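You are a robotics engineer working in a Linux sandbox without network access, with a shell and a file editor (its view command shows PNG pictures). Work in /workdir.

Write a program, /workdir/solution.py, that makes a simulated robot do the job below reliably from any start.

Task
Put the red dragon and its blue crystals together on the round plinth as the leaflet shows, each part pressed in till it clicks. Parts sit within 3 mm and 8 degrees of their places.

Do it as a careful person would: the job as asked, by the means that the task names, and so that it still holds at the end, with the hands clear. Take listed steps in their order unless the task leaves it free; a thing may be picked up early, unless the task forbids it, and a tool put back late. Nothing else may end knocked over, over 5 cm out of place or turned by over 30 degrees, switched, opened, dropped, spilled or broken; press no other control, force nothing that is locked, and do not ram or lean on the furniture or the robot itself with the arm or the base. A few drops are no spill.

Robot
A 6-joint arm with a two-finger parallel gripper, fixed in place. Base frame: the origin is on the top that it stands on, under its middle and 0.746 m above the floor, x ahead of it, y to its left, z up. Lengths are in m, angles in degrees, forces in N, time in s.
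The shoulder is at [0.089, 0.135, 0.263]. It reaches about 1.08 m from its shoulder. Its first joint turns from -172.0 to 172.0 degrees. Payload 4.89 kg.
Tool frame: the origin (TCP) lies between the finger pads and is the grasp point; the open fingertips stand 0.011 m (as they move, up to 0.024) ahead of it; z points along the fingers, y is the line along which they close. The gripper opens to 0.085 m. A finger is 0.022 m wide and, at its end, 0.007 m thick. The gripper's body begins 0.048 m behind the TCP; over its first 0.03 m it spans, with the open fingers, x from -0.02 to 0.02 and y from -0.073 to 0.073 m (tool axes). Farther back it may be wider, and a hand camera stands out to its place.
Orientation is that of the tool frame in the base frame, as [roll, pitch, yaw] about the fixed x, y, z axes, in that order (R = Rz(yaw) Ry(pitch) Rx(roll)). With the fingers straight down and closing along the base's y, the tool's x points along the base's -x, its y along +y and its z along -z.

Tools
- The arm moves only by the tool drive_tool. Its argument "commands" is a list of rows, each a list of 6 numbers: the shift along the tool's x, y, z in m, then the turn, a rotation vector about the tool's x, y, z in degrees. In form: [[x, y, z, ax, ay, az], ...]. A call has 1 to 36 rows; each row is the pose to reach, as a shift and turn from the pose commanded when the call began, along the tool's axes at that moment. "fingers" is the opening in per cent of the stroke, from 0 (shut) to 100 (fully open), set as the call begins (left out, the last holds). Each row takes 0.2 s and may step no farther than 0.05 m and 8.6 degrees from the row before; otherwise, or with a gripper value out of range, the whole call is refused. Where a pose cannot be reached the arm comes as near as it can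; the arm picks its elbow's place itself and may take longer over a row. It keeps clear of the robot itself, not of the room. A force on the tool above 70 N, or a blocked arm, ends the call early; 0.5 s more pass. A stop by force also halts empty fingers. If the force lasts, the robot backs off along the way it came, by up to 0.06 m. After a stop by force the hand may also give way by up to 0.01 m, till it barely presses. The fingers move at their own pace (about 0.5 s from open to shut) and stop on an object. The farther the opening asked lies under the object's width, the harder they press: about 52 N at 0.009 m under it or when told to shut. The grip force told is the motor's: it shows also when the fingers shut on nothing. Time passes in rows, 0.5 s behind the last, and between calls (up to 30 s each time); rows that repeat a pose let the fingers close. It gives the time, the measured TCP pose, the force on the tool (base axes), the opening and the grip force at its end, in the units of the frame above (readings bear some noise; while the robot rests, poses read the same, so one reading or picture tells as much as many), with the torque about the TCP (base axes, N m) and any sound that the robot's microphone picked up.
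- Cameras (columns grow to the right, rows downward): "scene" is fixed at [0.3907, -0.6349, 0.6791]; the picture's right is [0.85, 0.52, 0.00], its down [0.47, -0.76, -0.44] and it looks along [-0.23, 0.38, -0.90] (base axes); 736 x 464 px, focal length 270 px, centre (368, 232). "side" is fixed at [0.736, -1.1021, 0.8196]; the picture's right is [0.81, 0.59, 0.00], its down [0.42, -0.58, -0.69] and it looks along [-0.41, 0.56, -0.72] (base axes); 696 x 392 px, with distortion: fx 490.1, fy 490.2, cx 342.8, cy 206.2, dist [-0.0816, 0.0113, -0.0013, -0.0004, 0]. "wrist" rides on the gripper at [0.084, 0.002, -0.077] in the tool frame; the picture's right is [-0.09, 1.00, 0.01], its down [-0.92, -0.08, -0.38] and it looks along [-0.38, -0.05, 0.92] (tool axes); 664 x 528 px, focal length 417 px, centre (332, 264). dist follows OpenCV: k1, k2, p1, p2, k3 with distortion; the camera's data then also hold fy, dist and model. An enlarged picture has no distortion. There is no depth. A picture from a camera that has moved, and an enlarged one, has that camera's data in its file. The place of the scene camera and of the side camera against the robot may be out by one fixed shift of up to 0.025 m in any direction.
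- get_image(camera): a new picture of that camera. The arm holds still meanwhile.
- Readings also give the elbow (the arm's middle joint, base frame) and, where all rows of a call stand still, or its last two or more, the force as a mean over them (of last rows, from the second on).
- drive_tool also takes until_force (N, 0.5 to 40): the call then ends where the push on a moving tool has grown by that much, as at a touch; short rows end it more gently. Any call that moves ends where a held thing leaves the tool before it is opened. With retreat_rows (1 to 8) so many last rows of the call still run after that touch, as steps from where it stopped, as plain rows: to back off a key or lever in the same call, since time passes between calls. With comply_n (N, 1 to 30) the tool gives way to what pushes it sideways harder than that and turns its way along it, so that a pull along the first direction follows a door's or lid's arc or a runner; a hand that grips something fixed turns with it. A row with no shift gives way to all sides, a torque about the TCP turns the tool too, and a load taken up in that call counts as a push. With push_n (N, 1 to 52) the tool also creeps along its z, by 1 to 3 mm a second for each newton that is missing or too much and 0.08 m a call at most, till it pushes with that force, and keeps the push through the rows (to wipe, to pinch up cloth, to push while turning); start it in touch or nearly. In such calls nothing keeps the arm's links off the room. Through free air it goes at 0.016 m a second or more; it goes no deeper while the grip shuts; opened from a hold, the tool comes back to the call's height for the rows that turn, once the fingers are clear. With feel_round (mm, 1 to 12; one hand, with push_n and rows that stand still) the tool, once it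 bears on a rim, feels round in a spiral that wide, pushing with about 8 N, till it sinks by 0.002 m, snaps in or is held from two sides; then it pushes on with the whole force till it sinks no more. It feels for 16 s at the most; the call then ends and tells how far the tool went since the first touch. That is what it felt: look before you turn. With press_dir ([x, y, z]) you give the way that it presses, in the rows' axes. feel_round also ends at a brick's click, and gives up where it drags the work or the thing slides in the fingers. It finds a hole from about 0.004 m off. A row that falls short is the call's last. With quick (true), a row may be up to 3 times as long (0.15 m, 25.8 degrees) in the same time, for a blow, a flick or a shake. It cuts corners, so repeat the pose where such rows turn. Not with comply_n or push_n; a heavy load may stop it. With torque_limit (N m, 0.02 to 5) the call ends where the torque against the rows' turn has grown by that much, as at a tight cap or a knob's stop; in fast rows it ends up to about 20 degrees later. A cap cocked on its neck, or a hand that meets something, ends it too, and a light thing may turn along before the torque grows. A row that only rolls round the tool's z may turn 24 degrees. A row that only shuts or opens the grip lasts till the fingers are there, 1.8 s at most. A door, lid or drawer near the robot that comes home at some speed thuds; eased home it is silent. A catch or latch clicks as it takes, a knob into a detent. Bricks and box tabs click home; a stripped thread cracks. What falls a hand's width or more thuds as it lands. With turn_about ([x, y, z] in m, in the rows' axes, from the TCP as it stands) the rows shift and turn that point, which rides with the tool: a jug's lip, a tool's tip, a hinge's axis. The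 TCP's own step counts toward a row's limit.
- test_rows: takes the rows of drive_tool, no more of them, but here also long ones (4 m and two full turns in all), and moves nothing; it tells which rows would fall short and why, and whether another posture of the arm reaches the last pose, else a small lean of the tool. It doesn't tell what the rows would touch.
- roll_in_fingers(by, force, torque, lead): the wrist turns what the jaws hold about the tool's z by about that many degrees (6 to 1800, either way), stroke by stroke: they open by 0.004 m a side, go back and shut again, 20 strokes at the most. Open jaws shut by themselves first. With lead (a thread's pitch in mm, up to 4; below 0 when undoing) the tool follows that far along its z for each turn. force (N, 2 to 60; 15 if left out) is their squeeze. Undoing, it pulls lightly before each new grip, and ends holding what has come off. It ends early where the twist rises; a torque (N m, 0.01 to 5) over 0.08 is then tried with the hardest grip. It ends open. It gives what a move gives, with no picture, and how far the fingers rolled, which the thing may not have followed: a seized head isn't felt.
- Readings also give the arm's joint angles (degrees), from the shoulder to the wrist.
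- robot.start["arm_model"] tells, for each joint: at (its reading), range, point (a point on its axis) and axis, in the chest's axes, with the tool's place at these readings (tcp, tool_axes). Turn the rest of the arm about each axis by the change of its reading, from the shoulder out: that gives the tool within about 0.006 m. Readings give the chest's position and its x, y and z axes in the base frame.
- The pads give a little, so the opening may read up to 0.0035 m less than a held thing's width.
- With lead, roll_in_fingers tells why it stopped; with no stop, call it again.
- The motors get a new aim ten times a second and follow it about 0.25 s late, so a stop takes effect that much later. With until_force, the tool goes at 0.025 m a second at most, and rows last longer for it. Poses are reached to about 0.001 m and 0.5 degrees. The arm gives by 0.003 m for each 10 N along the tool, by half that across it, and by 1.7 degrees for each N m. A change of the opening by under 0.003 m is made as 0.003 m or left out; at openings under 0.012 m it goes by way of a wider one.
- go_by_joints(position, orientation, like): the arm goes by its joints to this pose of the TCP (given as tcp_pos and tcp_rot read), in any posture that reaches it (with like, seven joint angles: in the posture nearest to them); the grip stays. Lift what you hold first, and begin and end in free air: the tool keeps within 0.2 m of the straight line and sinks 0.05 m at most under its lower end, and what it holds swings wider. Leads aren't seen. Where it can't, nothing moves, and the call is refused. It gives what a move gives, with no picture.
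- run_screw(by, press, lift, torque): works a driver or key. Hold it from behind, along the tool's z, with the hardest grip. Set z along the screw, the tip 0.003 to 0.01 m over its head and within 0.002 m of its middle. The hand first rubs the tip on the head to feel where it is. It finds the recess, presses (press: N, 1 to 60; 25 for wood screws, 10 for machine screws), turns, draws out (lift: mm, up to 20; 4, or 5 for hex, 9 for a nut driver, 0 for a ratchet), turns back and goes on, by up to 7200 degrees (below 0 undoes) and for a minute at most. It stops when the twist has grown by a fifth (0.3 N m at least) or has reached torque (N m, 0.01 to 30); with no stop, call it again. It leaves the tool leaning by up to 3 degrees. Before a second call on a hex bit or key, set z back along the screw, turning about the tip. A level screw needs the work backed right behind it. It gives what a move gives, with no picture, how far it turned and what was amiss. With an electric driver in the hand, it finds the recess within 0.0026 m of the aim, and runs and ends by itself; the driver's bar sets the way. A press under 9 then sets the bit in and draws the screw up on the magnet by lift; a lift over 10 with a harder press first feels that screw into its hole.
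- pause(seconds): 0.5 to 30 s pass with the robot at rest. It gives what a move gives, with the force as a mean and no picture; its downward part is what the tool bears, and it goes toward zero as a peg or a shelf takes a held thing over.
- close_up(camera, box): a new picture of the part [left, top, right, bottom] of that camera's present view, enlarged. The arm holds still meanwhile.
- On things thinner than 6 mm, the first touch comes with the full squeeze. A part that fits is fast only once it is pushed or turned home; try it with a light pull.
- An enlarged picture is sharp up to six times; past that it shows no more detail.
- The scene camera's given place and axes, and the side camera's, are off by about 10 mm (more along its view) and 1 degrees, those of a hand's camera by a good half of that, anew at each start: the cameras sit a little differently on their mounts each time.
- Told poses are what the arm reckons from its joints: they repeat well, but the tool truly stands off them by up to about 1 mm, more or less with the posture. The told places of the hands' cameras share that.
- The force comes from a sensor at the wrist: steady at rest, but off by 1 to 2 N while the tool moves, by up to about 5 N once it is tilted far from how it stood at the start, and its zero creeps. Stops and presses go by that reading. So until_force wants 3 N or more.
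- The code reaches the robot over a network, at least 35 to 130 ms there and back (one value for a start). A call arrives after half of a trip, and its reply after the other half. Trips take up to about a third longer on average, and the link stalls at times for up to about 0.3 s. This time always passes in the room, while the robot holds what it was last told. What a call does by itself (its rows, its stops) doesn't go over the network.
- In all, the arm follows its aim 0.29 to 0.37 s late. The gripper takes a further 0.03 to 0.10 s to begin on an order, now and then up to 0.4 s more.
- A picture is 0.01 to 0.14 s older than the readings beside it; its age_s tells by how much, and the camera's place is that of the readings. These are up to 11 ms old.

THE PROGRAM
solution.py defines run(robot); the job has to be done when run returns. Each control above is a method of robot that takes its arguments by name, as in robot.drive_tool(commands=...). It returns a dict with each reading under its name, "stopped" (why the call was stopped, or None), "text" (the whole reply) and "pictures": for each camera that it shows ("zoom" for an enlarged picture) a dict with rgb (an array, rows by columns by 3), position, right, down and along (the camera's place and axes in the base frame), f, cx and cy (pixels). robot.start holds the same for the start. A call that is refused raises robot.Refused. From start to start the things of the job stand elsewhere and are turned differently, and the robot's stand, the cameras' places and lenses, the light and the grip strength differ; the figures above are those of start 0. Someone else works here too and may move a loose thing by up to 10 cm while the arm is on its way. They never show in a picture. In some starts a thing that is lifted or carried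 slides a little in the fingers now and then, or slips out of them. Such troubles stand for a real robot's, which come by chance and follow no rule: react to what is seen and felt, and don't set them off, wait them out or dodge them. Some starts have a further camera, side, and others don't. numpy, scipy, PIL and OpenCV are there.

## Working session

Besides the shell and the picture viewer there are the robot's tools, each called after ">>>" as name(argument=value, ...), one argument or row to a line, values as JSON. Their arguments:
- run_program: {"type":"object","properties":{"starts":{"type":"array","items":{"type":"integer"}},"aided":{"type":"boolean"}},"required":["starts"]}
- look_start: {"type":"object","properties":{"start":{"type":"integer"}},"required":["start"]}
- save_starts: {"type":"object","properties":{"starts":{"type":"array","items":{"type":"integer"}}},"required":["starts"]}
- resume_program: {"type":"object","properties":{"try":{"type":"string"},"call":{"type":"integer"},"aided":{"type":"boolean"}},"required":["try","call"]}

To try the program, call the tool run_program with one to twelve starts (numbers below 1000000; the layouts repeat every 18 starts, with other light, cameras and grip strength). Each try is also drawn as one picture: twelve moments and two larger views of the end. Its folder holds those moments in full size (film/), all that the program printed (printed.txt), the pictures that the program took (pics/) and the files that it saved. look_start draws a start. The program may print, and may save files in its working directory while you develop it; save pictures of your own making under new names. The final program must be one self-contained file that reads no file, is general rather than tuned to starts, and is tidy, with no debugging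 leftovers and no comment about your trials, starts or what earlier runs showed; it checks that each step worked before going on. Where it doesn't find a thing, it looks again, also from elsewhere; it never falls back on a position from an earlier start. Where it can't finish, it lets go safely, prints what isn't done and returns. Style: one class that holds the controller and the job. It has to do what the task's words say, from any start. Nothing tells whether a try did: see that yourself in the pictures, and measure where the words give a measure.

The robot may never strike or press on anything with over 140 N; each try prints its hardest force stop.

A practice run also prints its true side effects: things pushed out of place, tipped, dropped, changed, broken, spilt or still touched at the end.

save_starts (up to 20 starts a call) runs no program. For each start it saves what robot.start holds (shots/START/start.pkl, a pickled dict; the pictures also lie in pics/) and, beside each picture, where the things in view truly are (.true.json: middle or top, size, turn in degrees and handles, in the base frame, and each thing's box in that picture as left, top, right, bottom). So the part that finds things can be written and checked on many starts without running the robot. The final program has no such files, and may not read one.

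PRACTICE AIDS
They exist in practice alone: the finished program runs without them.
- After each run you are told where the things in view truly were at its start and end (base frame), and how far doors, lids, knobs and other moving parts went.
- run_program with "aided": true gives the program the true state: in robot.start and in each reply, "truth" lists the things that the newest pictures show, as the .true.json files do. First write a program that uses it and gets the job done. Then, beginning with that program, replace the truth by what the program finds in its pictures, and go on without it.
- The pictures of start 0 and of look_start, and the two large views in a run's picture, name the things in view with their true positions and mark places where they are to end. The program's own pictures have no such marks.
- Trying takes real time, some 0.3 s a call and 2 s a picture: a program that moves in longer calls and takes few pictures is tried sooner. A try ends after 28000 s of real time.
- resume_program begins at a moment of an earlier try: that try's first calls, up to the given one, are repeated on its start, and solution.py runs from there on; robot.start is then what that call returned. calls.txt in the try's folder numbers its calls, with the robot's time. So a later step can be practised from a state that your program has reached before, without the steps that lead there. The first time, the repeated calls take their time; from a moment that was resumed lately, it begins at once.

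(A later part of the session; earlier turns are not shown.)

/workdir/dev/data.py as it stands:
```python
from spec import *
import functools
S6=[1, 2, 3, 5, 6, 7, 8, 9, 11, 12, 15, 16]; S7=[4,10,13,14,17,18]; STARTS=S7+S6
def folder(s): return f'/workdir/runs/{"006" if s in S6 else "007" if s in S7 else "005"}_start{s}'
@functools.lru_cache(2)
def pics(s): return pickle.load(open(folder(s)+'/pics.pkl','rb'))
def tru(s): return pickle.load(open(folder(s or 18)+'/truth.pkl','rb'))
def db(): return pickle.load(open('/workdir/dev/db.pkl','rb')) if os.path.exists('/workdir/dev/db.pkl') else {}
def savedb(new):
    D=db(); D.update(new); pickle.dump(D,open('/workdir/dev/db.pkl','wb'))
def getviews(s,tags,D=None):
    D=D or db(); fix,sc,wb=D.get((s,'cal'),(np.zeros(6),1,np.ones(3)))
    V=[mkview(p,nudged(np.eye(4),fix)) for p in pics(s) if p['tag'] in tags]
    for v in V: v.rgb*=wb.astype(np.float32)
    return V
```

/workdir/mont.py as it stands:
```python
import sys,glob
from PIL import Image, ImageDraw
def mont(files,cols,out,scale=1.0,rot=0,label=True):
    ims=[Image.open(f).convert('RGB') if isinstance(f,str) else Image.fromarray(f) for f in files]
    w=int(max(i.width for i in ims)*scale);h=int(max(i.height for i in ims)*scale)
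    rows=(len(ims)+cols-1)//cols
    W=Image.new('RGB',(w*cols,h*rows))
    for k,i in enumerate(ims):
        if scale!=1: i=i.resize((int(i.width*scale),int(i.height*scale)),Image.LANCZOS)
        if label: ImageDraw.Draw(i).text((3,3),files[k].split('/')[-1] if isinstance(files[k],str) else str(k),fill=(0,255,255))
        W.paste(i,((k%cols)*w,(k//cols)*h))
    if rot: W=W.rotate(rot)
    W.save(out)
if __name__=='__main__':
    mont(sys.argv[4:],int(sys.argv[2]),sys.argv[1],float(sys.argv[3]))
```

```bash
cd /workdir; cat src/z_job.py
```

```text
# ---------------------------------------------------------------- the controller and the job

SURE = 0.56
PRESS = 55


class Setback(Exception):
    """A step went wrong; a new look and a new try may mend it."""


class DragonBuilder:
    """Finds the kit with the hand camera, then mounts the parts in the leaflet's order."""

    def __init__(self, robot):
        self.robot, self.rng = robot, np.random.default_rng(3)
        self.held, self.clicks = None, 0
        self.read(robot.start)
        self.lens = view_of(robot.start["pictures"]["wrist"])
        self.camera = inverse(self.tool) @ self.lens.told
        self.camera_error, self.white = np.zeros(6), np.ones(3, np.float32)
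        self.scale, self.sizes, self.table = 1.0, {"stand": 1.0}, 0.0
        self.poses, self.last_seen, self.on_table = {"stand": np.eye(4)}, {}, []
        self.mounted, self.pressed = [], []
        self.failures = {name: [] for name in SEATS}

    # ------------------------------------------------------------ moving

    def read(self, reply):
        self.tool = pose(Rotation.from_euler("xyz", reply["tcp_rot"], degrees=True).as_matrix(), reply["tcp_pos"])
        self.gap = round(float(np.clip(reply["finger_gap"], 0, OPEN)), 4)
        self.force, self.touched = np.array(reply["wrist_force"]), bool(reply.get("stopped"))
        sounds = " ".join(line for line in reply["text"].split("\n") if "heard" in line)
        self.clicks += sounds.count("snap") - sounds.count("pop")
        if self.held and (self.gap < 1.2 * MM or reply["gripper_force"] < 3):
            name = self.held.name
            self.last_seen[name], self.held = np.r_[self.tool[:2, 3], self.table], None
            raise Setback(f"the {name} slipped out of the fingers")

    def drive(self, poses, gap=None, **options):
        """Drive through tool poses; tells whether the arm went all the way."""
        if gap is not None:
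            options["fingers"] = float(np.clip(100 * gap / OPEN, 0, 100))
        for k in range(0, len(poses), 20):
            steps = [inverse(self.tool) @ T for T in poses[k:k + 20]]
            reply = self.robot.drive_tool(commands=[np.r_[T[:3, 3], turn_of(T)].tolist() for T in steps], **options)
            self.note(reply, options)  #DEV
            self.read(reply)
            if self.touched or "out of reach" in reply["text"]:
                return False
        return True

    def glide(self, T, step=0.015, **options):
        return self.drive(straight(self.tool, T, step), **options)

    def set_fingers(self, gap):
        self.drive([self.tool] * 3, gap)

    def model(self, name):
        return model_of(name, self.sizes.get(name, self.scale))

    def racks(self):
        return [rack for rack in RACKS if rack in self.poses]

    def table_middle(self):
        return moved(self.poses["leaflet"], [0, -0.33, 0])

    def missing(self):
        return [name for name in SEATS if name not in self.poses and not (self.held and self.held.name == name)]

    def room(self, without=()):
        """All that the arm has to keep clear of.

        Unseen things may reach up to floor, and a held part is carried behind edge, over the table."""
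        things = tuple((name, self.sizes.get(name, self.scale), tuple(T.ravel())) for name, T in self.poses.items()
                       if name not in without)
        room = Record(cloud=cloud_around(things), table=self.table - MM, floor=0.3, wall=shift([0, 9, 0]), edge=-9)
        if "leaflet" in self.poses:
            room.floor = 0.14 if set(WINGS) & set(self.missing()) else 0.06
            room.wall = self.poses["leaflet"] @ shift([0, 0.12, 0])
        for rack in self.racks():
            room.wall[:3, :3] = self.poses[rack][:3, :3]
            room.edge = self.poses[rack][:3, 3] @ room.wall[:3, 1] - 0.24 if self.held else room.edge
        return room

    def load(self, *gaps):
        """Balls that fill the hand, as it is and at further openings, and what it holds."""
        balls = [hand_balls(gap) for gap in {round(gap, 3) for gap in (self.gap,) + gaps}]
        if self.held:
            points = moved(inverse(self.held.grip), thinned(self.model(self.held.name).skin, 7 * MM))
            balls.append(np.c_[points, np.full(len(points), 3 * MM)])
        return np.concatenate(balls)

    def travel(self, goal, gap=None, gentle=0.0):
        """Go to a pose round everything known, by feel for a last gentle stretch; tells whether there was a way."""
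        trip = self.room(), self.tool, goal, self.load(self.gap if gap is None else gap), self.rng
        sweeps = route(*trip) or route(*trip) or route(*trip)
        if sweeps is None:
            self.log("no route", joints_at(self.tool).round(), joints_at(goal).round())  #DEV
            return False
        for T in sweeps:
            rows = T[:0:-3][::-1]
            far = np.flatnonzero(length((rows - goal)[:, :3, 3]) >= gentle).max(initial=-1) + 1
            if not (self.drive(rows[:far], gap) and self.drive(rows[far:], gap, until_force=10)):
                touched = self.touched
                self.glide(T[max(0, length((T - self.tool).reshape(-1, 16)).argmin() - 3)])
                if touched:
                    raise Setback("the hand met something on its way")
                return False
        return self.glide(goal)

    # ------------------------------------------------------------ looking

    def look(self, centre=None, radius=None):
        """A picture from the hand camera, enlarged around a place if one is given."""
        if centre is None:
            view = view_of(self.robot.get_image(camera="wrist")["pictures"]["wrist"])
        else:
            seen, size = moved(inverse(self.tool @ self.camera), centre), np.array(self.lens.rgb.shape[1::-1])
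            half = size * np.clip(radius * self.lens.f / max(seen[2], 0.03) / size[1], 1 / 12, 1 / 2)
            middle = np.clip(to_pixels(self.lens, seen), half, size - half)
            box = np.round(np.r_[middle - half, middle + half]).astype(int).tolist()
            view = view_of(self.robot.close_up(camera="wrist", box=box)["pictures"]["zoom"])
        view.tool, view.gap = view.told @ inverse(self.camera), self.gap
        self.keep(view)  #DEV
        view.rgb *= self.white
        view.pose = nudged(view.told, self.camera_error)
        return self.covered([view], self.poses)[0]

    def covered(self, views, sought=()):
        """Mark in views what the hand and the known things hide, but for the things sought."""
        for view in views:
            things = {name: T for name, T in self.poses.items() if name != "stand"}
            if self.held:
                things[self.held.name] = view.tool @ inverse(self.held.grip)
            names = [name for name in things if name not in sought]
            mesh = joined([hand_mesh(view.gap, slice(5))] + [self.model(name).mesh for name in names],
                          [view.tool] + [things[name] for name in names])
            shown, near = render(view, mesh, np.eye(4))
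            view.cover = cv2.dilate(near.astype(np.float32), np.ones((3, 3)))
            view.colours = np.where(shown >= 0, mesh.colours[mesh.patches[shown]], NOTHING)
        return views

    def aimed_at(self, centre, roll, lean, distance, aside=(0, 0)):
        """The tool pose from which the camera has a place in view, in its middle or aside of that."""
        yaw = heading(centre - SHOULDER) + 166 - roll
        T = turn(UP * yaw) @ turn([lean[1], lean[0], 0]) @ turn([180, 0, 0])
        return shift(centre - moved(T @ self.camera, distance * np.r_[aside, 1])) @ T

    def roomy(self, T):
        room = self.room()
        return T[clearance(room, T, self.load(OPEN), 0.03, room.floor) > 0.018]

    def look_round(self, centre, radius, distance=0.24, sought=()):
        """Visit poses that show a place from ever new sides, with nothing in between, and a wing not edge on."""
        T = np.array([self.aimed_at(centre, roll, (forward, sideways), far) for roll in range(-160, 161, 20)
                      for forward in (-25, 0, 20) for sideways in (-20, 0, 20) for far in (distance, distance + 0.1)])
        T = self.roomy(T)
        sights, tree = (T @ self.camera)[:, :3, 3] - centre, self.room(sought).cloud.tree
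        lines = centre + unit(sights)[:, None, None] * np.arange(0.01, 0.2, 0.006)[:, None, None] \
            + directions(12) * radius * 0.5
        hidden = (tree.query(lines, distance_upper_bound=4 * MM)[0] < 1).any(1).mean(1)
        costs = 6 * hidden + 10 * length(sights) + (angle(sights, UP) / 45) ** 2
        if len(sought) == 1 and sought[0] in WINGS:
            costs += 2 * np.exp(-(unit(sights) @ self.poses[sought[0]][:3, 1] / 0.4) ** 2)
        while np.isfinite(costs).any():
            best = np.argmin(costs + length(joints_at(T) - joints_at(self.tool)) / 150)
            costs[best] = np.inf
            if self.travel(T[best]):
                costs += np.maximum(55 - angle(sights, sights[best]), 0) / 8
                yield

    def views_of(self, centre, radius, count, sought=()):
        return [self.look(centre, radius) for _ in islice(self.look_round(centre, radius, sought=sought), count)]

    def look_from_high(self, centre, roll, lean=0):
        """A wide picture from above everything on the table, or None where the arm can't get."""
        T = level([*centre[:2], 0.36], heading(centre - SHOULDER) + 166 - roll) @ turn([0, lean, 0]) @ turn([180, 0, 0])
        return self.look() if joint_room(joints_at(T)) > 0 and self.travel(T, OPEN) else None

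    # ------------------------------------------------------------ finding the kit

    def slide_to(self, place):
        poses = straight(self.tool, pose(self.tool[:3, :3], place), 0.03)
        self.drive(list(takewhile(lambda T: joint_room(joints_at(T)) > -3, poses)))

    def get_over_plinth(self):
        """Rise, swing clear of the stand's pole and go over the plinth; yields the rough places where it may be."""
        spots = [spot_plinth(view_of(picture), np.array([0.35, 0, 0.015]), 0.95)
                 for picture in self.robot.start["pictures"].values()]
        places = [spot.place for spot in sorted(spots, key=lambda spot: -spot.score) if spot.score > 0.12]
        places += [moved(turn(UP * yaw, SHOULDER), [0.62, 0, 0.015]) for yaw in (0, -35, 35, -70, 70)]
        self.slide_to(np.maximum(self.tool[:3, 3], [-9, -9, 0.36]))
        pan = joints_at(self.tool)[0]
        if not -100 < pan < 80:
            self.drive([turn(UP * k, SHOULDER) @ self.tool for k in np.linspace(0, np.clip(pan, -100, 80) - pan, 30)])
        self.slide_to(np.r_[self.tool[:2, 3], 0.36])
        self.slide_to(np.r_[places[0][:2], 0.36])
        for place in places:
            view = self.look_from_high(place, 45 * np.sign(joints_at(self.tool)[5]))
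            if view:
                spot = spot_plinth(view, place, 0.5)
                self.log("plinth spot", place, spot.place, spot.score)  #DEV
                if spot.score > 0.1:
                    yield spot.place

    def survey(self):
        """Find the leaflet and the plinth, calibrate the hand camera on the plinth, and find every part."""
        for centre in self.get_over_plinth():
            self.poses = {"stand": np.eye(4)}
            way = np.sign(joints_at(self.tool)[5])
            wide = list(filter(None, (self.look_from_high(centre, way * roll) for roll in (135, 45, -45, -135))))
            if len(wide) < 2:
                continue
            self.balance(wide, wide, centre)
            if self.find_leaflet(wide, centre * [1, 1, 0], 5) and self.calibrate(centre, wide):
                self.find_leaflet(self.covered(wide, ["leaflet"]), self.poses["plinth"][:3, 3], 0.5)
                self.find_missing(wide)
                return True
        raise Setback("the plinth and the leaflet weren't found")

    def balance(self, views, others, centre):
        """Make the stone of the plinth grey, in the other views and from now on."""
        stone = centre + directions(300)[None] * [0.045, 0.045, 0]
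        colour = np.median(np.concatenate([sample(view.rgb, project(view, stone))[0] for view in views]), 0) + 1
        self.white = self.white * colour.mean() / colour
        for view in others:
            view.rgb *= colour.mean() / colour

    def find_leaflet(self, views, plinth, doubt):
        for view in views:
            view.doubt = doubt
        fit = fit_leaflet(views, mesh_of(SOLIDS["leaflet"]), plinth)
        self.log("leaflet", fit.share, fit.pose[:3, 3], fit.size)  #DEV
        if fit.share > 0.4:
            self.poses["leaflet"], self.sizes["leaflet"] = fit.pose, fit.size
        return fit.share > 0.4

    def calibrate(self, centre, wide):
        """Look at the plinth from many sides: that gives the camera's true seat, the plinth and the kit's size."""
        shots = ((-140, 0, 0.3, (0, 0)), (-100, 0, 0.3, (0.42, 0)), (-60, 25, 0.3, (0, -0.3)),
                 (-20, -10, 0.3, (-0.42, 0)), (20, 15, 0.33, (0, 0)), (60, -20, 0.28, (0.42, -0.2)),
                 (100, 5, 0.3, (-0.42, -0.2)), (140, -10, 0.27, (0, 0)))
        for _ in range(2):
            views = []
            for roll, lean, distance, aside in shots[::-1 if joints_at(self.tool)[5] > 0 else 1]:
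                T = self.roomy(np.array([self.aimed_at(centre, roll, (lean + (12 - lean) * k, 0), distance + 0.1 * k,
                                                       np.multiply(aside, 1 - k * k)) for k in np.linspace(0, 1, 9)]))
                if len(T) and self.travel(T[0]):
                    views.append(self.look(centre, 0.115))
            if len(views) < 4:
                return False
            self.camera_error, points = camera_error(views, centre)
            for view in views + wide:
                view.pose = nudged(view.told, self.camera_error)
            top = np.median(np.r_[points[length(points - centre) < 0.06, 2], 0.022])
            fit = fit_plinth(views[3:] + views[:3], mesh_of(SOLIDS["plinth"]), np.r_[centre[:2], top - 0.0255],
                             (0.93, 1.0), 4)
            self.log("plinth", len(views), fit.share, fit.pose[:3, 3], fit.size, top, self.camera_error)  #DEV
            if fit.share > 0.62:
                self.poses["plinth"], self.scale, self.table = fit.pose, fit.size, fit.pose[2, 3]
                self.balance(views, wide, centre)
                return True
            centre = spot_plinth(self.look(), centre, 0.3).place
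        return False

    def find_missing(self, views, near=None):
        """Look at every coloured lump that isn't accounted for, in ever more of the table, till no part is missing."""
        places = [moved(self.poses["leaflet"], [x, y, 0]) for y, row in ((-0.33, (-0.25, 0.25, 0, -0.5, 0.5)),
                                                                         (-0.05, (-0.4, 0.4))) for x in row]
        if near is not None:
            places = [near] + sorted(places, key=lambda place: length(place - near))
        for place in [None] * bool(views) + places:
< truncated lines 273-572 >
...rned to between the pads."""
        T = self.held_pose()
        for slid, far in ((0.7, 5), (4, 10), (2, 15)):
            yield refine(views, pinned, T, (8, 6, 4, 3, 2, 1.2, 0.8, 0.5), [slid] * 3 + [6] * 3)
            turns = Rotation.from_matrix(T[:3, :3]) * Rotation.from_rotvec(self.rng.normal(size=(300, 3)) * 0.25)
            yield search(views, shape, moved(T, shape.heart), 0.002, turns=turns, count=4)
            for way in np.radians(range(0, 360, 45)):
                start = shift(self.tool[:3, :3] @ [np.cos(way), 0, np.sin(way)] * far * MM) @ T
                yield refine(views, pinned, start, (4, 3, 2, 1.2, 0.8, 0.5), [2] * 3 + [6] * 3)

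    def check_held(self):
        """See how the part sits in the fingers; a big change has to fit clearly better. Returns the view."""
        name, T = self.held.name, self.held_pose()
        shape = shape_of(name, self.scale)
        pinned = Record(mesh=shape.mesh, middle=self.pinch())
        views = self.covered([self.look(moved(T, shape.middle), shape.radius + 0.012)], [name])
        near = Record(share=-1)
        for degrees in np.r_[[0 * UP], 2 * np.eye(3), -2 * np.eye(3), 4 * directions(8)]:
            if near.share < 0.86:
                other = refine(views, pinned, T @ turn(degrees, pinned.middle), (2, 2, 1.2, 0.8, 0.5), [0.7] * 3 + [3] * 3)
                near = other if other.share > near.share + 0.06 else near
        fit = near
        for other in self.slid_fits(views, shape, pinned) if near.share < 0.72 else ():
            if other.share > max(near.share + 0.1, fit.share, 0.55) and other.support > 1.2 * near.support:
                fit = other
            if fit.share > 0.8:
                break
        E = inverse(T) @ fit.pose  #DEV
        self.log("in hand", fit.share, (E[:3, 3] / MM).round(1), turn_of(E).round(1), "gap", self.gap / MM)  #DEV
        if fit.share > 0.45:
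            self.held.grip = inverse(fit.pose) @ self.tool
        return views[0]

    def lift(self):
        """Raise the held part a little, the way that is most clear.

        Held near its middle, it gets a light grip, since a hard one flings a part that slips."""
        if self.gap > 7.5 * MM and length(self.pinch() - shape_of(self.held.name, self.scale).heart) < 0.027:
            self.set_fingers(self.gap - 3.5 * MM)
        ways = np.r_[[UP], directions(60)[:14]]
        room, load = self.room(), self.load()
        clear = sum(clearance(room, np.array([shift(way * far) @ self.tool for way in ways]), load, 6 * MM)
                    for far in (0.008, 0.016, 0.025))
        upright = self.held_pose()[2, 2] > 0.98
        self.glide(shift(0.025 * ways[0 if upright else np.argmax(clear + 0.01 * ways[:, 2])]) @ self.tool, 0.005)

    def carry(self, places):
        """Take the held part to just over the best place that it can be put in with this grip."""
        room, held = self.room(), self.held
        best_fee = min(place.fee for place in places if place.goal)
        costs = np.array([place.fee - best_fee if place.goal and held.grasp.final else place.left for place in places])
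        misses = sum(place.misses for place in places)
        costs = costs.clip(0, 60) + [3 * (place.misses + misses * (place.depth > 0)) + hold_costs(
            room, shift(2 * MM * UP) @ place.pose, held.grip[None], np.array([held.grasp.width]), True)[0] for place in places]
        for k in np.argsort(costs)[:8]:
            over = shift(UP * (places[k].depth + 0.012)) @ places[k].pose
            if costs[k] < np.inf and self.travel(over @ held.grip, gentle=0.03):
                self.log("carried to", places[k].on, costs[k], "up", places[k].pose[2, :3].round(2), "tilt", angle(self.tool[:3, 2], -UP).round())  #DEV
                return places[k]
        raise Setback(f"there is no place for the {held.name} in this grip")

    def aim(self, place, view):
        """Correct a place by what the view from just over it shows."""
        T, mouth = self.poses[place.on], place.pose[:3, 3]
        if place.on == "plinth":
            names, shape = ["plinth"] + self.mounted, self.dragon(mouth)
        else:
            names, shape = [place.on], Record(mesh=self.model(place.on).mesh, middle=moved(inverse(T), mouth))
        fit = refine(self.covered([view], names), shape, T, doubt=(0.8, 0.8, 0.4, 0.05, 0.05, 0.3))
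        self.log("aim", fit.share, ((moved(fit.pose, shape.middle) - mouth) / MM).round(1), turn_of(inverse(T) @ fit.pose)[2])  #DEV
        if fit.share > 0.4:
            place.pose = fit.pose @ inverse(T) @ place.pose
        elif place.on == "plinth" and fit.share:
            self.find_plinth_again()
            return np.less(apart(T, self.poses["plinth"]), (2 * MM, 1)).all()
        return True

    def all_clicked(self):
        return self.clicks > len(self.mounted)

    def press(self, place, force, rest):
        """Press the held part down till it clicks or bears the force, then ease off; tells whether it went in.

        On the rim of a hole it slides round in a spiral, turning to and fro. It gives way before it levers anything loose."""
        k = np.linspace(0, 1, 121)
        twist = {"body": 0.8, "crystal": 3}.get(self.held.name, 7) * k * np.sin(21 * k)
        spiral = np.c_[2.6 * k ** 0.5 * np.cos(41 * k ** 0.5), 2.6 * k ** 0.5 * np.sin(41 * k ** 0.5), 0 * k, twist]
        rim, borne = place.depth / MM - 1.8, 0
        for _ in range(80):
            push, (*aside, height) = self.force - rest, (self.held_pose() - place.pose)[:3, 3] / MM
            inside = not place.depth or height < 0.47 * place.depth / MM
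            rim = max(rim, height) if push[2] > 2.5 else rim
            wanted = force if inside else min(force, 4.5 + 3.7 * max(rim - height, 0) ** 1.3)
            bears, high = push[2] > 0.75 * wanted, place.depth and height > 2.5
            self.log("   press", len(spiral), (moved(inverse(place.pose), self.held_pose()[:3, 3]) / MM).round(1), (push @ place.pose[:3, :3]).round(1))  #DEV
            borne += inside and bears
            if borne > (10 if high else 2) or self.all_clicked() or max(-height, length(aside)) > 4 or len(spiral) < 4:
                break
            sideways = unit(push[:2] + 1e-6) * np.clip((length(push[:2]) - 3 * bool(bears and high)) / 6, 0, 0.8)
            steps = np.r_[sideways, np.clip((push[2] - wanted) / 5, -1.5, 1), 0][None]
            if bears and high:
                steps, spiral = steps + (spiral[1:4] - spiral[0]) * [1, 1, 1, height > rim - 1.5], spiral[3:]
            self.drive([shift(step[:3] * MM) @ turn(step[3] * UP, self.held_pose()[:3, 3]) @ self.tool for step in steps])
        for _ in range(6):
            push = self.force - rest
            if length(push) < 3.5:
                break
            self.drive([shift(np.clip(push / [8, 8, 5], -6, 6) * MM) @ self.tool])
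        if borne and force == PRESS:
            self.pressed.append(self.held.name)
        return self.all_clicked() or not place.depth or inside and height > -4

    def lower(self, place):
        """Set the held part down or into its hole; tells whether it is there."""
        T, home = place.pose @ self.held.grip, place.on == "plinth" and self.held.grasp.final
        for rise in (6 * MM, 3 * MM):
            self.glide(shift(UP * (place.depth + rise)) @ T)
        rest = self.force
        self.glide(shift(-2 * MM * UP) @ T, 0.001, until_force=3.5)
        inside = self.press(place, PRESS if home else 9 if place.depth else 3, rest)
        if self.all_clicked() or not (inside and place.depth):
            return inside
        self.check_held()
        error = inverse(place.pose) @ self.held_pose()
        self.log("in hole", (error[:3, 3] / MM).round(1), turn_of(error).round(1))  #DEV
        return length(error[:2, 3]) < 3 * MM and error[2, 3] < 0.55 * place.depth and angle(error[:3, 2], UP) < 12

    def put(self, places):
        """Put the held part in the best of its places, and tell which that was."""
        self.lift()
        for _ in range(7):
            self.check_held()
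            place, grip = self.carry(places), self.held.grip
            self.set_fingers(0)
            view = self.check_held()
            if place.on != "table" and not self.aim(place, view):
                places = self.places_for(self.held.name, self.room())
            elif np.less(apart(grip, self.held.grip), (3 * MM, 4)).all():
                if self.lower(place):
                    return place
                place.misses += 1
            self.lift()
        raise Setback(f"the {self.held.name} didn't go into its hole")

    def release(self):
        held, T = self.held, self.held_pose()
        self.poses[held.name], self.held = T, None
        self.set_fingers(max(self.gap, held.grasp.width) + PLAY)
        self.glide(self.tool @ shift(-STAND_OFF * UP), 0.008)

    def put_back(self, T):
        """Set the held part down where it lay or, if there is no way there, on what is below."""
        with suppress(Setback):
            self.travel(shift(0.02 * UP) @ T @ self.held.grip, gentle=0.03)
        if self.held:
            self.glide(shift(-0.3 * UP) @ self.tool, 0.003, until_force=4)
            self.release()

    def drag(self, name):
        """Set the shut fingertips on a lying part that can't be gripped where it is, and draw it into the open."""
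        T = self.poses[name]
        for hand, way in self.plan_drags(name)[:12] if T[2, 2] < 0.95 else ():
            if self.travel(shift(0.02 * UP) @ hand, 0, 0.03):
                self.glide(shift(-8 * MM * UP) @ hand, 0.002, until_force=4)
                self.log("drag", way, "touch", (self.tool - hand)[2, 3] / MM, self.force, "tilt", angle(self.tool[:3, 2], -UP).round())  #DEV
                self.drive([self.tool] * 5 + straight(self.tool, shift(way) @ self.tool, length(way) / 14),
                           push_n=6, press_dir=(-self.tool[2, :3]).tolist())
                self.log("dragged", (self.tool - hand)[:3, 3] / MM, self.force)  #DEV
                self.poses[name] = shift((self.tool - hand)[:3, 3] * [1, 1, 0]) @ T
                self.glide(shift(0.02 * UP) @ self.tool)
                return
        raise Setback(f"there is no way to take the {name} to its seat")

    def transfer(self, name, grasps, places):
        """Take a part one step on its way; the hand ends empty."""
        start, seated = self.poses[name], self.in_seat(name, (3 if name in self.pressed else 8) * MM)
        self.pick(name, grasps)
        try:
            if seated and self.held.grasp.final:
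                self.press(places[0], PRESS, self.force)
            elif self.put(places).on != "table":
                self.failures[name].pop()
            self.release()
        finally:
            if self.held:
                self.put_back(start)

    # ------------------------------------------------------------ the job

    def check_plinth(self, views, place):
        """Note how the plinth stands after a part was pushed into it."""
        fit = refine(self.covered(views, ["plinth"] + self.mounted), self.dragon(place), self.poses["plinth"],
                     (6, 4, 3, 2, 1.2, 0.8, 0.5), (3, 3, 0.2, 0.02, 0.02, 2))
        self.log("plinth after", fit.share, ((fit.pose - self.poses["plinth"])[:3, 3] / MM).round(1))  #DEV
        if fit.share > 0.5:
            self.set_plinth(fit.pose)
        else:
            self.find_plinth_again()

    def press_others_again(self):
        """Press the mounted parts once more, till the one that has popped loose clicks."""
        for name in self.mounted:
            grasps, places = self.plan(name)
            firm = [grasp for grasp in grasps if grasp.final]
            if firm and not self.all_clicked():
                with suppress(Setback):
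                    self.transfer(name, firm, places)

    def keep_in_reach(self, name):
        """Move a part away from the plinth if the growing dragon would bar the way to it."""
        centre = self.poses["plinth"][:3, 3]
        if name in self.poses and length(self.poses[name][:3, 3] - centre) < 0.25:
            later = self.cost_with(name, {other: self.seat_of(other) for other in takewhile(name.__ne__, SEATS)})
            if later > 30 and later > self.cost_with(name, {}) + 8 and self.locate(name):
                self.transfer(name, *self.plan(name, keep_out=np.r_[centre, 0.14][None]))

    def advance(self, name):
        """Look how a part lies and take it one step on; tells whether it has clicked and sits in its place."""
        if name in self.poses and not self.all_clicked():
            self.check_around(self.poses[name][:3, 3], name)
        views = self.locate(name)
        if not views:
            raise Setback(f"the {name} wasn't found")
        if self.all_clicked() or apart(self.poses[name], self.seat_of(name))[0] < 0.015:
            self.check_plinth(views, self.poses[name][:3, 3])
            E = inverse(self.seat_of(name)) @ self.poses[name]  #DEV
            self.log("SEATED", name, self.clicks, (E[:3, 3] / MM).round(1), turn_of(E).round(1))  #DEV
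        if self.in_seat(name, 3 * MM) and (self.all_clicked() or self.pressed.count(name) > 1):
            if not self.all_clicked():
                self.press_others_again()
            if not self.all_clicked():
                print(f"The {name} sits in its place, but no click was heard.")
            self.mounted.append(name)
            self.clicks = len(self.mounted)
            self.set_plinth(self.poses["plinth"])
            return True
        self.clicks = min(self.clicks, len(self.mounted))
        if move := self.next_move(name):
            self.transfer(*move)
        else:
            self.drag(name)
        return False

    def keep_trying(self, tries, step, *things):
        """Repeat a step till it succeeds, or fails again and again in the same way."""
        troubles = ["a part didn't click home"]
        while tries and troubles[-6:].count(troubles[-1]) < 6:
            tries -= 1
            try:
                if step(*things):
                    return
            except (Setback, self.robot.Refused) as setback:
                self.log("SETBACK", setback)  #DEV
                troubles.append(str(setback))
        raise Setback(troubles[-1])

    def run(self):
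        try:
            self.keep_trying(3, self.survey)
            for name in SEATS:
                self.checkpoint(name)  #DEV
                self.keep_trying(16, self.advance, name)
                for later in ("neck", "head") if name == "body" else ():
                    with suppress(Setback):
                        self.keep_in_reach(later)
            print("The dragon and its crystals are in their places.")
        except Setback as trouble:
            print(f"Stopped: {trouble}. Not mounted: {', '.join(name for name in SEATS if name not in self.mounted)}.")
        with suppress(Setback):
            self.travel(shift(0.08 * UP) @ self.tool)


def run(robot):
    DragonBuilder(robot).run()
```

```bash
cd /workdir; sed -n 268,575p src/z_job.py
```

```text
        places = [moved(self.poses["leaflet"], [x, y, 0]) for y, row in ((-0.33, (-0.25, 0.25, 0, -0.5, 0.5)),
                                                                         (-0.05, (-0.4, 0.4))) for x in row]
        if near is not None:
            places = [near] + sorted(places, key=lambda place: length(place - near))
        for place in [None] * bool(views) + places:
            if place is not None:
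                views = views[-6:] + self.wide_views(place, 2)
            tried = []
            for blue in (False, True):
                while names := [name for name in self.missing() if (name == "crystal") == blue]:
                    lumps = [lump for lump in blobs(self.covered(views), self.table_middle(), 0.7, blue)
                             if all(length(lump.centre - other) > 0.02 for other in tried)]
                    if not lumps or len(tried) > 9:
                        break
                    tried.append(lumps[0].centre)
                    self.identify(lumps[0], names, views)
            if not self.missing():
                return

    def wide_views(self, place, count):
        views = []
        for _ in islice(self.look_round(place, 0.05, 0.38, list(self.poses.keys() - {"stand", "leaflet"})), count):
            views.append(self.look())
        return views

    def identify(self, lump, names, wide):
        """Find out from close by which part a lump is and how it lies."""
        views = self.covered(self.views_of(lump.centre, np.clip(lump.radius + 0.035, 0.07, 0.11), 2))
        lumps = blobs(views + wide, np.r_[lump.centre[:2], self.table], 0.12, names == ["crystal"])
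        if len(views) < 2 or not lumps:
            return
        lump = max(lumps, key=lambda other: other.size / (0.02 + length(other.centre - lump.centre)) ** 2)

        def unlikeness(name):
            points = thinned(self.model(name).skin, 6 * MM)
            radius = np.percentile(length(points - points.mean(0)), 90)
            return (abs(np.log(len(points) / lump.size)) + 2 * abs(np.log(radius / lump.radius))
                    + ((name in WINGS) != (lump.top > self.table + 0.085)))

        fits = {}
        for name in sorted(names, key=unlikeness):
            if name in WINGS and not fits.keys() & WINGS and self.find_racked_wing(lump, views, wide):
                return
            fits[name] = search(views, shape_of(name, self.scale), lump.centre, 0.008)
            self.log("  try", name, fits[name].share, lump.centre, lump.size, lump.radius, lump.top)  #DEV
            if fits[name].share > 0.7 and (name not in WINGS or set(WINGS) & set(names) <= fits.keys()):
                break
        name = max(fits, key=lambda name: fits[name].share)
        if fits[name].share > SURE:
            self.poses[name] = fits[name].pose
            self.on_table.append(moved(fits[name].pose, shape_of(name, self.scale).middle))

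    def find_racked_wing(self, lump, views, wide):
        """A wing that stands upright, and the rack under it, which also tells the two wings apart."""
        pairs = [(name, rack) for name, rack in zip(WINGS, RACKS) if name in self.missing() and rack not in self.poses]
        upright = dict(freedom=UP, count=3, turns=Rotation.from_rotvec(np.outer(np.linspace(0, 2 * np.pi, 400), UP)))
        for limits in (upright, {}) if pairs and lump.top > self.table + 0.07 else ():
            fits = []
            for name, rack in pairs:
                fit = search(views, shape_of(name, self.scale), lump.centre, 0.012, **limits)
                under = fit_standing(views + wide, self.model(rack).mesh,
                                     level([*fit.pose[:2, 3], self.table], heading(fit.pose[:, 0])), 1,
                                     (8, 5, 3, 2, 1, 1), (2, 2, 0.5, 3, 0.01))
                fits.append(Record(share=min(fit.share, under.share), poses={name: fit.pose, rack: under.pose}))
                self.log("  try", name, fit.share, under.share, lump.centre)  #DEV
            if best_of(fits).share > 0.5:
                self.poses.update(best_of(fits).poses)
                return True
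        return False

    def seat_of(self, name):
        return self.poses["plinth"] @ shift(np.multiply(SEATS[name], self.scale * MM))

    def dragon(self, middle):
        """The plinth with what is mounted on it, as one shape."""
        seats = [inverse(self.poses["plinth"]) @ self.seat_of(name) for name in self.mounted]
        return Record(mesh=joined([self.model(name).mesh for name in ["plinth"] + self.mounted], [np.eye(4)] + seats),
                      middle=moved(inverse(self.poses["plinth"]), middle))

    def set_plinth(self, T):
        self.poses["plinth"] = T
        self.poses.update({name: self.seat_of(name) for name in self.mounted})

    def find_plinth_again(self):
        names, centre = ["plinth"] + self.mounted, self.poses["plinth"][:3, 3] + 0.018 * UP
        for _ in range(3):
            spots = [spot_plinth(view, centre, 0.35) for view in self.wide_views(centre, 2)]
            centre = max(spots, key=lambda spot: spot.score).place if spots else centre
            self.set_plinth(pose(self.poses["plinth"][:3, :3], np.r_[centre[:2], self.table]))
            views = self.covered(self.views_of(centre, 0.115, 3, names), names)
            fit = fit_plinth(views, self.dragon(centre).mesh, self.poses["plinth"][:3, 3], (1,), 0.01)
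            self.log("plinth again", fit.share, fit.pose[:3, 3])  #DEV
            if fit.share > SURE:
                return self.set_plinth(fit.pose)
        raise Setback("the plinth wasn't found again")

    def check_around(self, place, but):
        """Make sure with a wide picture that the things around a place, but one, still are where they were."""
        for view in self.wide_views(place, 1):
            doubted = []
            for name in self.loose(but):
                shape, T = shape_of(name, self.scale), self.poses[name]
                heart = moved(T, shape.heart)
                if within(view, project(view, heart), 15):
                    votes = vote_map(self.covered([view], [name])[0], heart, shape.radius)
                    if vote([votes], shape, T[None, :3, :3], heart[None])[0] * MM ** 2 < -0.15 * shape.areas.min():
                        doubted.append(name)
            centre = self.poses["plinth"][:3, 3]
            if within(view, project(view, centre), 20):
                fit = refine(self.covered([view], ["plinth"] + self.mounted), self.dragon(centre), self.poses["plinth"],
                             (3, 2, 1), (1, 1, 0.5, 0.1, 0.1, 0.5))
                self.log("plinth check", fit.share, "doubted", doubted)  #DEV
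                if fit.share < 0.45:
                    self.find_plinth_again()
            for name in doubted:
                self.locate(name)

    def loose(self, but):
        return [name for name in SEATS if name in self.poses and name not in self.mounted + [but]]

    def locate(self, name):
        """Look closely at how a part lies now, and search if it isn't where it was; returns the views that show it."""
        shape = shape_of(name, self.scale)
        for _ in range(3):
            if name not in self.poses:
                self.find_missing([], self.last_seen.get(name))
            if name not in self.poses:
                break
            guess = self.poses[name]
            views = self.covered(self.views_of(moved(guess, shape.middle), shape.radius + 0.012, 2, [name]), [name])
            fit = refine(views, shape, guess)
            if fit.share < 0.68 and views:
                fit = best_of([fit, search(views, shape, moved(guess, shape.heart), 0.008)])
            self.log("locate", name, fit.share, np.round(apart(guess, fit.pose), 4), "up", fit.pose[2, :3].round(2))  #DEV
            if fit.share > SURE:
                self.poses[name] = fit.pose
                return views
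            self.last_seen[name] = self.poses.pop(name)[:3, 3]
        return []

    def in_seat(self, name, height):
        """Whether a part stands in its seat, less than a height from home."""
        error = inverse(self.seat_of(name)) @ self.poses[name]
        turned = min(length(turn_of(error @ turn(UP * yaw))) for yaw in range(0, 360, 90 if name == "crystal" else 360))
        return length(error[:2, 3]) < 2.8 * MM and abs(error[2, 3]) < height and turned < 7.5

    # ------------------------------------------------------------ planning

    def free_spots(self, room, radius):
        """Up to five spots of the table with room for a part."""
        # The table top is convex, so it lies under everything between the things that stand on it.
        feet = [moved(T, self.model(name).mesh.points) for name, T in self.poses.items() if name in ("leaflet",) + RACKS]
        sides = ConvexHull(np.vstack(feet + self.on_table + [self.poses["plinth"][:3, 3]])[:, :2]).equations
        spots = level_grid(np.r_[self.poses["plinth"][:2, 3], self.table], 0.5, 0.015).reshape(-1, 3)
        spots = spots[(spots[:, :2] @ sides[:, :2].T + sides[:, 2]).max(1) < -0.4 * radius]
        free = cKDTree(thinned(room.cloud.tree.data * [1, 1, 0], 4 * MM)[:, :2]).query(spots[:, :2])[0] - radius
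        for _ in range(5):
            if free.max() > 4 * MM:
                yield spots[free.argmax()]
                free[length(spots - spots[free.argmax()]) < 0.09] = 0

    def edge_fee(self, place):
        """What it costs to put a part near the table's front edge."""
        return 8 * max(-0.32 - moved(inverse(self.poses["leaflet"]), place)[1], 0)

    def places_for(self, name, room):
        """Where a part can be put: its seat first, then free rack holes and free spots on the table.

        A wing can also lean on a rack, which lets a finger under it."""
        bulk, shape, mm, places = bulk_of(name, self.scale), shape_of(name, self.scale), self.scale * MM, []
        pegged = bulk[:, 2].min() < -MM

        def add(T, on, fee):
            depth = 0 if on == "table" else (10.5 if pegged else 6.8) * mm
            fee += self.edge_fee(T[:3, 3]) * (on != "plinth")
            places.append(Record(pose=T, on=on, depth=depth, fee=fee, left=fee + 5, misses=0, goal=on == "plinth"))

        def is_free(points):
            return np.isinf(room.cloud.tree.query(points, distance_upper_bound=6 * MM)[0]).all()

        for yaw in range(0, 360, 90 if name == "crystal" else 360):
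            add(self.seat_of(name) @ turn(UP * yaw), "plinth", 8 if name == "head" else 0)
        for rack in self.racks() if pegged else ():
            for y, yaw in product((0,) + RACK_HOLES[rack], range(0, 360, 90)):
                T = self.poses[rack] @ level([0, y * mm, RACK_TOP * mm], yaw - PEG_TURNS.get(name, 0))
                if is_free(moved(T, bulk[bulk[:, 2] > 8 * MM])):
                    add(T, rack, 1)
        spots = list(self.free_spots(room, shape.radius))
        for up in RESTS[name]:
            lying = pose(Rotation.align_vectors(UP, up)[0].as_matrix())
            for spot, yaw in product(spots, range(0, 360, 45)):
                T = lying @ shift(-shape.middle)
                add(level(spot - UP * moved(T, bulk)[:, 2].min(), yaw) @ T, "table", 0.5 if up[2] == 1 else 2)
            leaning = turn([0, -23, 0]) @ turn(-UP * heading(lying[:, 2])) @ lying
            leaning[:3, 3] = -79 * mm, -moved(leaning, shape.middle)[1], -moved(leaning, bulk)[:, 2].min()
            for rack, y, yaw in product(self.racks() if name in WINGS else (), (-35, -90, -145), (0, 180)):
                T = self.poses[rack] @ level([0, y * mm, 0], yaw) @ leaning
                if is_free(moved(T, bulk) + 0.01 * UP):
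                    add(T, "table", 2)
        return places

    def plan(self, name, without=(), keep_out=None):
        """The grasps that can begin to bring a part home, or else out of some balls, best first, and its places."""
        grasps, room = grasps_of(name, self.scale), self.room([name, *without])
        places, final = self.places_for(name, room), grasps.firm | (keep_out is not None)
        doubts = np.zeros(len(grasps.cost))
        for k in self.failures[name]:
            alike = length((grasps.pose - grasps.pose[k])[:, :3, :3].reshape(-1, 9)) < 0.8
            doubts += (grasps.hold == grasps.hold[k]) * (0.7 + 1.5 * alike) + alike
        if keep_out is not None:
            places, points = [place for place in places if not place.goal], thinned(self.model(name).skin, 0.015)
            for place in places:
                away = length(moved(place.pose, points)[:, None] - keep_out[:, :3]) - keep_out[:, 3]
                place.goal, place.fee = True, place.fee + 200 * max(0.06 - away.min(), 0)
        total = plan_moves(room, grasps, self.poses[name], places, final, doubts ** 2 / 3)
        self.log("plan", name, total.min(), total.min() < np.inf and [places[k].on for k in plan_moves.chain], without, keep_out is not None)  #DEV
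        return [Record(number=k, pose=grasps.pose[k], width=grasps.width[k], final=final[k], cost=total[k])
                for k in np.argsort(total)[:60] if total[k] < np.inf], places

    def cost_with(self, name, changes):
        """What it would cost to bring a part home if some things stood elsewhere."""
        poses = self.poses
        self.poses = poses | changes
        grasps, self.poses = self.plan(name)[0], poses
        return grasps[0].cost if grasps else 99

    def next_move(self, name):
        """The part to take next, with its grasps and places: the one named, a loose one that is in its way, or None."""
        grasps, places = self.plan(name)
        if grasps:
            return name, grasps, places
        points = np.array([self.poses[name][:3, 3], self.seat_of(name)[:3, 3]])
        near = sorted(self.loose(name), key=lambda other: length(self.poses[other][:3, 3] - points).min())
        for others in [[other] for other in near] + [near[:count] for count in range(2, len(near) + 1)]:
            for grasp in self.plan(name, others)[0][:1]:
                T = (self.poses[name] @ grasp.pose)[None]
                keep_out = np.r_[carried(T, hand_balls(OPEN))[0], arm_balls(joints_at(T))[0], np.c_[points, [0.08, 0.12]]]
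                for other in others:
                    grasps, places = self.plan(other, keep_out=keep_out)
                    if grasps:
                        return other, grasps, places
        return None

    def plan_drags(self, name):
        """Tool poses that bear on a part near its middle, each with a way to draw it, the most promising first."""
        room, T = self.room([name]), self.poses[name]
        points = moved(T, thinned(bulk_of(name, self.scale), 3 * MM))
        central = points[np.argsort(length((points - moved(T, shape_of(name, self.scale).heart))[:, :2]))[:40]]
        top = central[central[:, 2].argmax()]
        hands = np.array([turn(UP * yaw) @ turn([180, 0, 0]) @ turn([*lean, 0]) @ shift(-fingertip(0) * UP)
                          for yaw in range(0, 360, 30) for lean in product((0, -25, 25), (0, -20, 20, -40, 40))])
        hands[:, :3, 3] -= [moved(hand, min(hand_balls(0)[:, :3], key=lambda ball: hand[2, :3] @ ball)) for hand in hands]
        options = []
        for far, yaw in product((0.035, 0.09), range(0, 360, 30)):
            way = moved(turn(UP * yaw), [far, 0, 0])
            costs = np.max([hold_costs(room, shift(top + 3 * MM * UP + k * way), hands, np.zeros(len(hands)), True)
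                            for k in (0, 0.5, 1)], 0)
            free = room.cloud.tree.query(points + np.linspace(0.1, 1, 10)[:, None, None] * way)[0].min(1)
            if costs.min() < np.inf and free.min() > min(0.9 * free[0], 3 * MM) and free[-1] > 2 * MM:
                costs += (self.cost_with(name, {name: shift(way) @ T}) / 5 + 3 * np.exp(-free[-1] / 0.03)
                          + 20 * self.edge_fee(top + way) + 40 * length(top + way - self.table_middle())
                          + 30 * far * self.rng.random())
                options += [(costs[k], shift(top) @ hands[k], way) for k in np.argsort(costs)[:3] if costs[k] < np.inf]
        return [option[1:] for option in sorted(options, key=lambda option: option[0])]

    # ------------------------------------------------------------ handling a part

    def reach_for(self, name, grasps):
        """Bring the open hand up to a part, for the best grasp that the arm gets to."""
        for grasp in grasps[:2] + grasps[2::8]:
            self.failures[name].append(grasp.number)
            if self.travel(self.poses[name] @ grasp.pose @ shift(-STAND_OFF * UP), grasp.width + PLAY, 0.04):
                return grasp
        raise Setback(f"the hand doesn't get to the {name}")

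    def pick(self, name, grasps):
        """Take a last look at a part from close by, close in on it and grip it."""
        shape, T, grasp = shape_of(name, self.scale), self.poses[name], self.reach_for(name, grasps)
        self.log("grasp", grasps_of(name, self.scale).hold[grasp.number], "z", grasp.pose[:3, 2].round(2), "tilt", angle(self.tool[:3, 2], -UP).round())  #DEV
        view = self.look(moved(T, shape.middle), shape.radius + 0.005)
        fit = refine(self.covered([view], [name]), shape, T, doubt=(0.7, 0.7, 0.5, 0.7, 0.7, 0.7))
        self.log("pregrasp", fit.share, ((fit.pose - T)[:3, 3] / MM).round(1))  #DEV
        if 0 < fit.share < 0.42:
            raise Setback(f"the {name} isn't where it was")
        T = fit.pose @ grasp.pose
        if self.glide(T, 0.004, until_force=6) or apart(self.tool, T)[0] < 2.5 * MM:
            self.set_fingers(0)
            self.log("gripped", self.gap / MM, grasp.width / MM, self.force)  #DEV
            if self.gap > max(1.5 * MM, 0.75 * grasp.width - 4 * MM):
                self.held = Record(name=name, grip=inverse(fit.pose) @ self.tool, grasp=grasp)
                del self.poses[name]
                return
            self.set_fingers(grasp.width + PLAY)
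        self.glide(T @ shift(-STAND_OFF * UP))
        raise Setback(f"the fingers didn't get hold of the {name}")

    def held_pose(self):
        return self.tool @ inverse(self.held.grip)

    def pinch(self):
        """Where the fingers squeeze the held part, in its axes."""
        return moved(self.held.grip, UP * (fingertip(self.gap) - 8 * MM))

    def slid_fits(self, views, shape, pinned):
        """Fits of the held part from where it may have slid or turned to between the pads."""
        T = self.held_pose()
        for slid, far in ((0.7, 5), (4, 10), (2, 15)):
            yield refine(views, pinned, T, (8, 6, 4, 3, 2, 1.2, 0.8, 0.5), [slid] * 3 + [6] * 3)
```

```bash
cd /workdir; cat dev/x_wide.py; cat dev/devjob.py; cat dev/core.py; cat dev/sol_dev.py; ls runs/049_start208 runs/049_start208/views; du -sh runs/* | sort -h | tail -20; du -sh * | sort -h | tail
```

```text
import sys; sys.path.insert(0,'/workdir/dev')
from devjob import *
def run(robot):
    sys.stdout,out=open('log.txt','w'),sys.stdout
    s=Dbg(Count(robot)); got=[]
    for centre in s.get_over_plinth():
        way=np.sign(joints_at(s.tool)[5])
        for k,roll in enumerate((135,45,-45,-135)):
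            for lean in (0,22)[::(-1)**k]:
                v=s.look_from_high(centre,way*roll,lean)
                if v: got.append((lean,v.n))
        break
    pickle.dump((centre,got),open('got.pkl','wb')); sys.stdout=out; print(len(got))
from data import *
import traceback
class Dbg(DragonBuilder):
    n=0; tag=''
    def read(s,r):
        s.t=r.get('t'); s.reply=r; super().read(r)
    def log(s,*a):
        print(f'[{s.t:.0f}s p{s.n}]',' '.join(' '.join(str(np.round(x,3) if isinstance(x,np.ndarray) else round(float(x),2) if isinstance(x,(float,np.floating)) else x) for x in a).split()),flush=True)
    def note(s,r,o):
        why=r['stopped'] or ' '.join(l for l in r['text'].split('\n') if 'out of reach' in l)
        if why and o.get('until_force',10)>=10: s.log('stopped',r['tcp_pos'],r['tcp_rot'],r['wrist_force'],r['moment'],str(why)[:200])
        for l in r['text'].split('\n'):
            if 'heard' in l: s.log(l,r['wrist_force'])
    def keep(s,v):
        tr=getattr(s.robot,'truth',None) or []; old=s.__dict__.setdefault('tr',{})
        for t in tr:
            n=t['name']; c=np.array(t['centre']); L=old.setdefault(n,[])
            if not s.held and all(length(c-x)>0.004 for x in L[-(2 if 'wing' in n else 1):]):
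                if len(L)>=(2 if 'wing' in n else 1) and not ('wing' in n and any(length(c-x)<0.004 for x in L)): s.log('TRUE',n,L[-1],'->',c,t['yaw'],t.get('tilt'))
                L.append(c)
        v.truth=tr
        os.makedirs('views',exist_ok=True); s.n+=1; v.n=s.n
        pickle.dump(dict(vars(v),rgb=v.rgb.astype(np.uint8),cover=None,colours=None,tag=s.tag,state=s.state()),open(f'views/{s.n:03d}.pkl','wb'))
    def state(s): return {k:v for k,v in vars(s).items() if k not in('robot','lens','reply','log')}
def loadview(folder,n,state=None):
    v=Record(**pickle.load(open(f'/workdir/runs/{folder}/views/{n:03d}.pkl','rb'))); st=state or v.state
    v.rgb=v.rgb.astype(np.float32)*st['white']; v.pose=nudged(v.told,st['camera_error'])
    v.cover=render(v,hand_mesh(v.gap,slice(5)),v.tool)[1].astype(np.float32); v.colours=(v.cover<0)*0; return v
def offline(state):
    d=Dbg.__new__(Dbg); d.rng=np.random.default_rng(3); d.__dict__.update(state); return d
def startno(): return int(os.getcwd().split('start')[-1])
NM={'wing':'right wing','wing2':'left wing'}
def from_db(s):
    D=db(); d=Dbg.__new__(Dbg); d.rng=np.random.default_rng(3); d.t=0; d.scale=D[s,'cal'][1]; d.table=D[s,'plinth'][2,3]; d.sizes={'stand':1.0}; d.mounted=[]; d.held=None; d.failures={n:[] for n in SEATS}; d.gap=0.085
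    d.poses={'stand':np.eye(4),**{NM.get(n,n):D[s,n] for n in ['plinth','crystal','body','tail','wing','wing2','neck','head'] if (s,n) in D}}
    yaw=heading(d.poses['left wing'][:3,3]-d.poses['right wing'][:3,3])
    for w,r in zip(WINGS,RACKS): d.poses[r]=level([*d.poses[w][:2,3],d.table],yaw)
    t=tru(s).get('leaflet')
    d.poses['leaflet'],d.sizes['leaflet']=D[s,'leaflet'] if (s,'leaflet') in D else (level(t['centre'][:2]+[d.table],t['yaw']),t['size'][0]/.424) if t else (d.poses[RACKS[0]]@shift([.19,.25,0]),1.0)
    d.footprints=np.array([d.poses[n][:3,3] for n in SEATS if n in d.poses]); return d
class Count:
    def __init__(s,r): s.r=r; s.calls=0; s.truth=None; s.start=r.start; s.Refused=r.Refused
    def __getattr__(s,k):
        def f(**kw):
            s.calls+=1; r=getattr(s.r,k)(**kw); s.truth=r.get('truth'); return r
        return f
def _cp(s,name):
    pickle.dump(dict(s.state(),lens=s.lens),open(f'state_{name.replace(" ","_")}.pkl','wb')); s.log('=== checkpoint',name,'call',s.robot.calls); s.tag=name
    if name==getattr(s,'stop_at',None): raise RuntimeError('dev stop')
Dbg.checkpoint=_cp
def loadstate(folder,name):
    d=offline(pickle.load(open(f'/workdir/runs/{folder}/state_{name.replace(" ","_")}.pkl','rb'))); d.stop_at=None; d.pressed=[]; d.clicks=len(d.mounted); return d
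def resumed(robot,folder,name):
    d=loadstate(folder,name); d.robot=Count(robot); d.read(robot.start); return d
import os; os.environ["OMP_NUM_THREADS"]=os.environ["OPENBLAS_NUM_THREADS"]="1"
import glob,sys,pickle,time,os
for _f in sorted(glob.glob('/workdir/src/[a-z]_*.py')): exec(compile(open(_f).read(),_f,'exec'))
np.set_printoptions(precision=4,suppress=True,linewidth=200)
def mkview(p,fix=np.eye(4)):
    U,_,V=np.linalg.svd(np.stack([p['right'],p['down'],p['along']],1))
    told=pose(U@V,p['position'])
    return Record(doubt=0.3,rgb=p['rgb'].astype(np.float32),told=told,pose=told@fix,f=p['f'],centre=np.array([p['cx'],p['cy']])-0.5,cover=np.zeros(p['rgb'].shape[:2],np.float32),colours=np.zeros(p["rgb"].shape[:2],int),tag=p.get('tag'),tool=p.get('tool'),gap=p.get('gap'),camera=p.get('camera'))
def overlay(view,items,up=1,crop=None):
    im=cv2.resize(view.rgb.clip(0,255).astype(np.uint8),None,fx=up,fy=up,interpolation=cv2.INTER_CUBIC)
    allp=[]
    for mesh,T in items:
        e=visible_edges(view,mesh,T,5000); u=(project(view,moved(T,e.points))+0.5)*up-0.5; allp.append(u)
        u=np.round(u).astype(int); im[u[:,1].clip(0,im.shape[0]-1),u[:,0].clip(0,im.shape[1]-1)]=(0,255,255)
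    if crop:
        u=np.concatenate(allp) if sum(map(len,allp)) else np.array([[0,0],im.shape[1::-1]]); c=(u.min(0)+u.max(0))/2; h=(u.max(0)-u.min(0)).max()/2*1.15+5
        M=np.array([[crop/2/h,0,crop/2-c[0]*crop/2/h],[0,crop/2/h,crop/2-c[1]*crop/2/h]])
        im=cv2.warpAffine(cv2.resize(view.rgb.clip(0,255).astype(np.uint8),None,fx=up,fy=up),M,(crop,crop),flags=cv2.INTER_CUBIC)
        u=np.round(u@M[:,:2].T+M[:,2]).astype(int).clip(0,crop-1); im[u[:,1],u[:,0]]=(0,255,255)
    return im
sys.path.insert(0,'/workdir')
from mont import mont
def loadpic(f):
    import json
    from PIL import Image
    j=json.load(open(f[:-4]+'.json')); j['rgb']=np.array(Image.open(f).convert('RGB')); return j
import sys,resource; sys.path.insert(0,'/workdir/dev')
from devjob import *
def run(robot):
    sys.stdout,out=open('log.txt','w'),sys.stdout
    try: Dbg(Count(robot)).run()
    except Exception: traceback.print_exc(file=sys.stdout)
    sys.stdout.flush(); sys.stdout=out; L=open('log.txt').readlines()
    print(L[-1][:150].strip(),'| setbacks',sum('SETBACK' in l for l in L),'MB',resource.getrusage(0).ru_maxrss//1000,'cpu',round(time.process_time()))
runs/049_start208:
calls.txt
film
film.png
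got.pkl
log.txt
pics
printed.txt
solution.py
views

runs/049_start208/views:
001.pkl
002.pkl
003.pkl
004.pkl
005.pkl
006.pkl
007.pkl
008.pkl
009.pkl
27M	runs/006_start15
27M	runs/006_start8
29M	runs/006_start7
29M	runs/029_start1
30M	runs/006_start16
30M	runs/006_start9
31M	runs/006_start2
31M	runs/006_start3
32M	runs/006_start1
32M	runs/006_start12
32M	runs/006_start6
33M	runs/006_start5
39M	runs/018_start5
39M	runs/021_start1
39M	runs/021_start4
40M	runs/018_start6
40M	runs/021_start2
40M	runs/021_start7
84M	runs/048_start208
859M	runs/048_start210
4.0K	mont.py
4.0K	pics
4.0K	solution.py
8.0K	__pycache__
136K	src
1.2M	start0
1.4M	dev
23M	v
107M	shots
2.0G	runs
```

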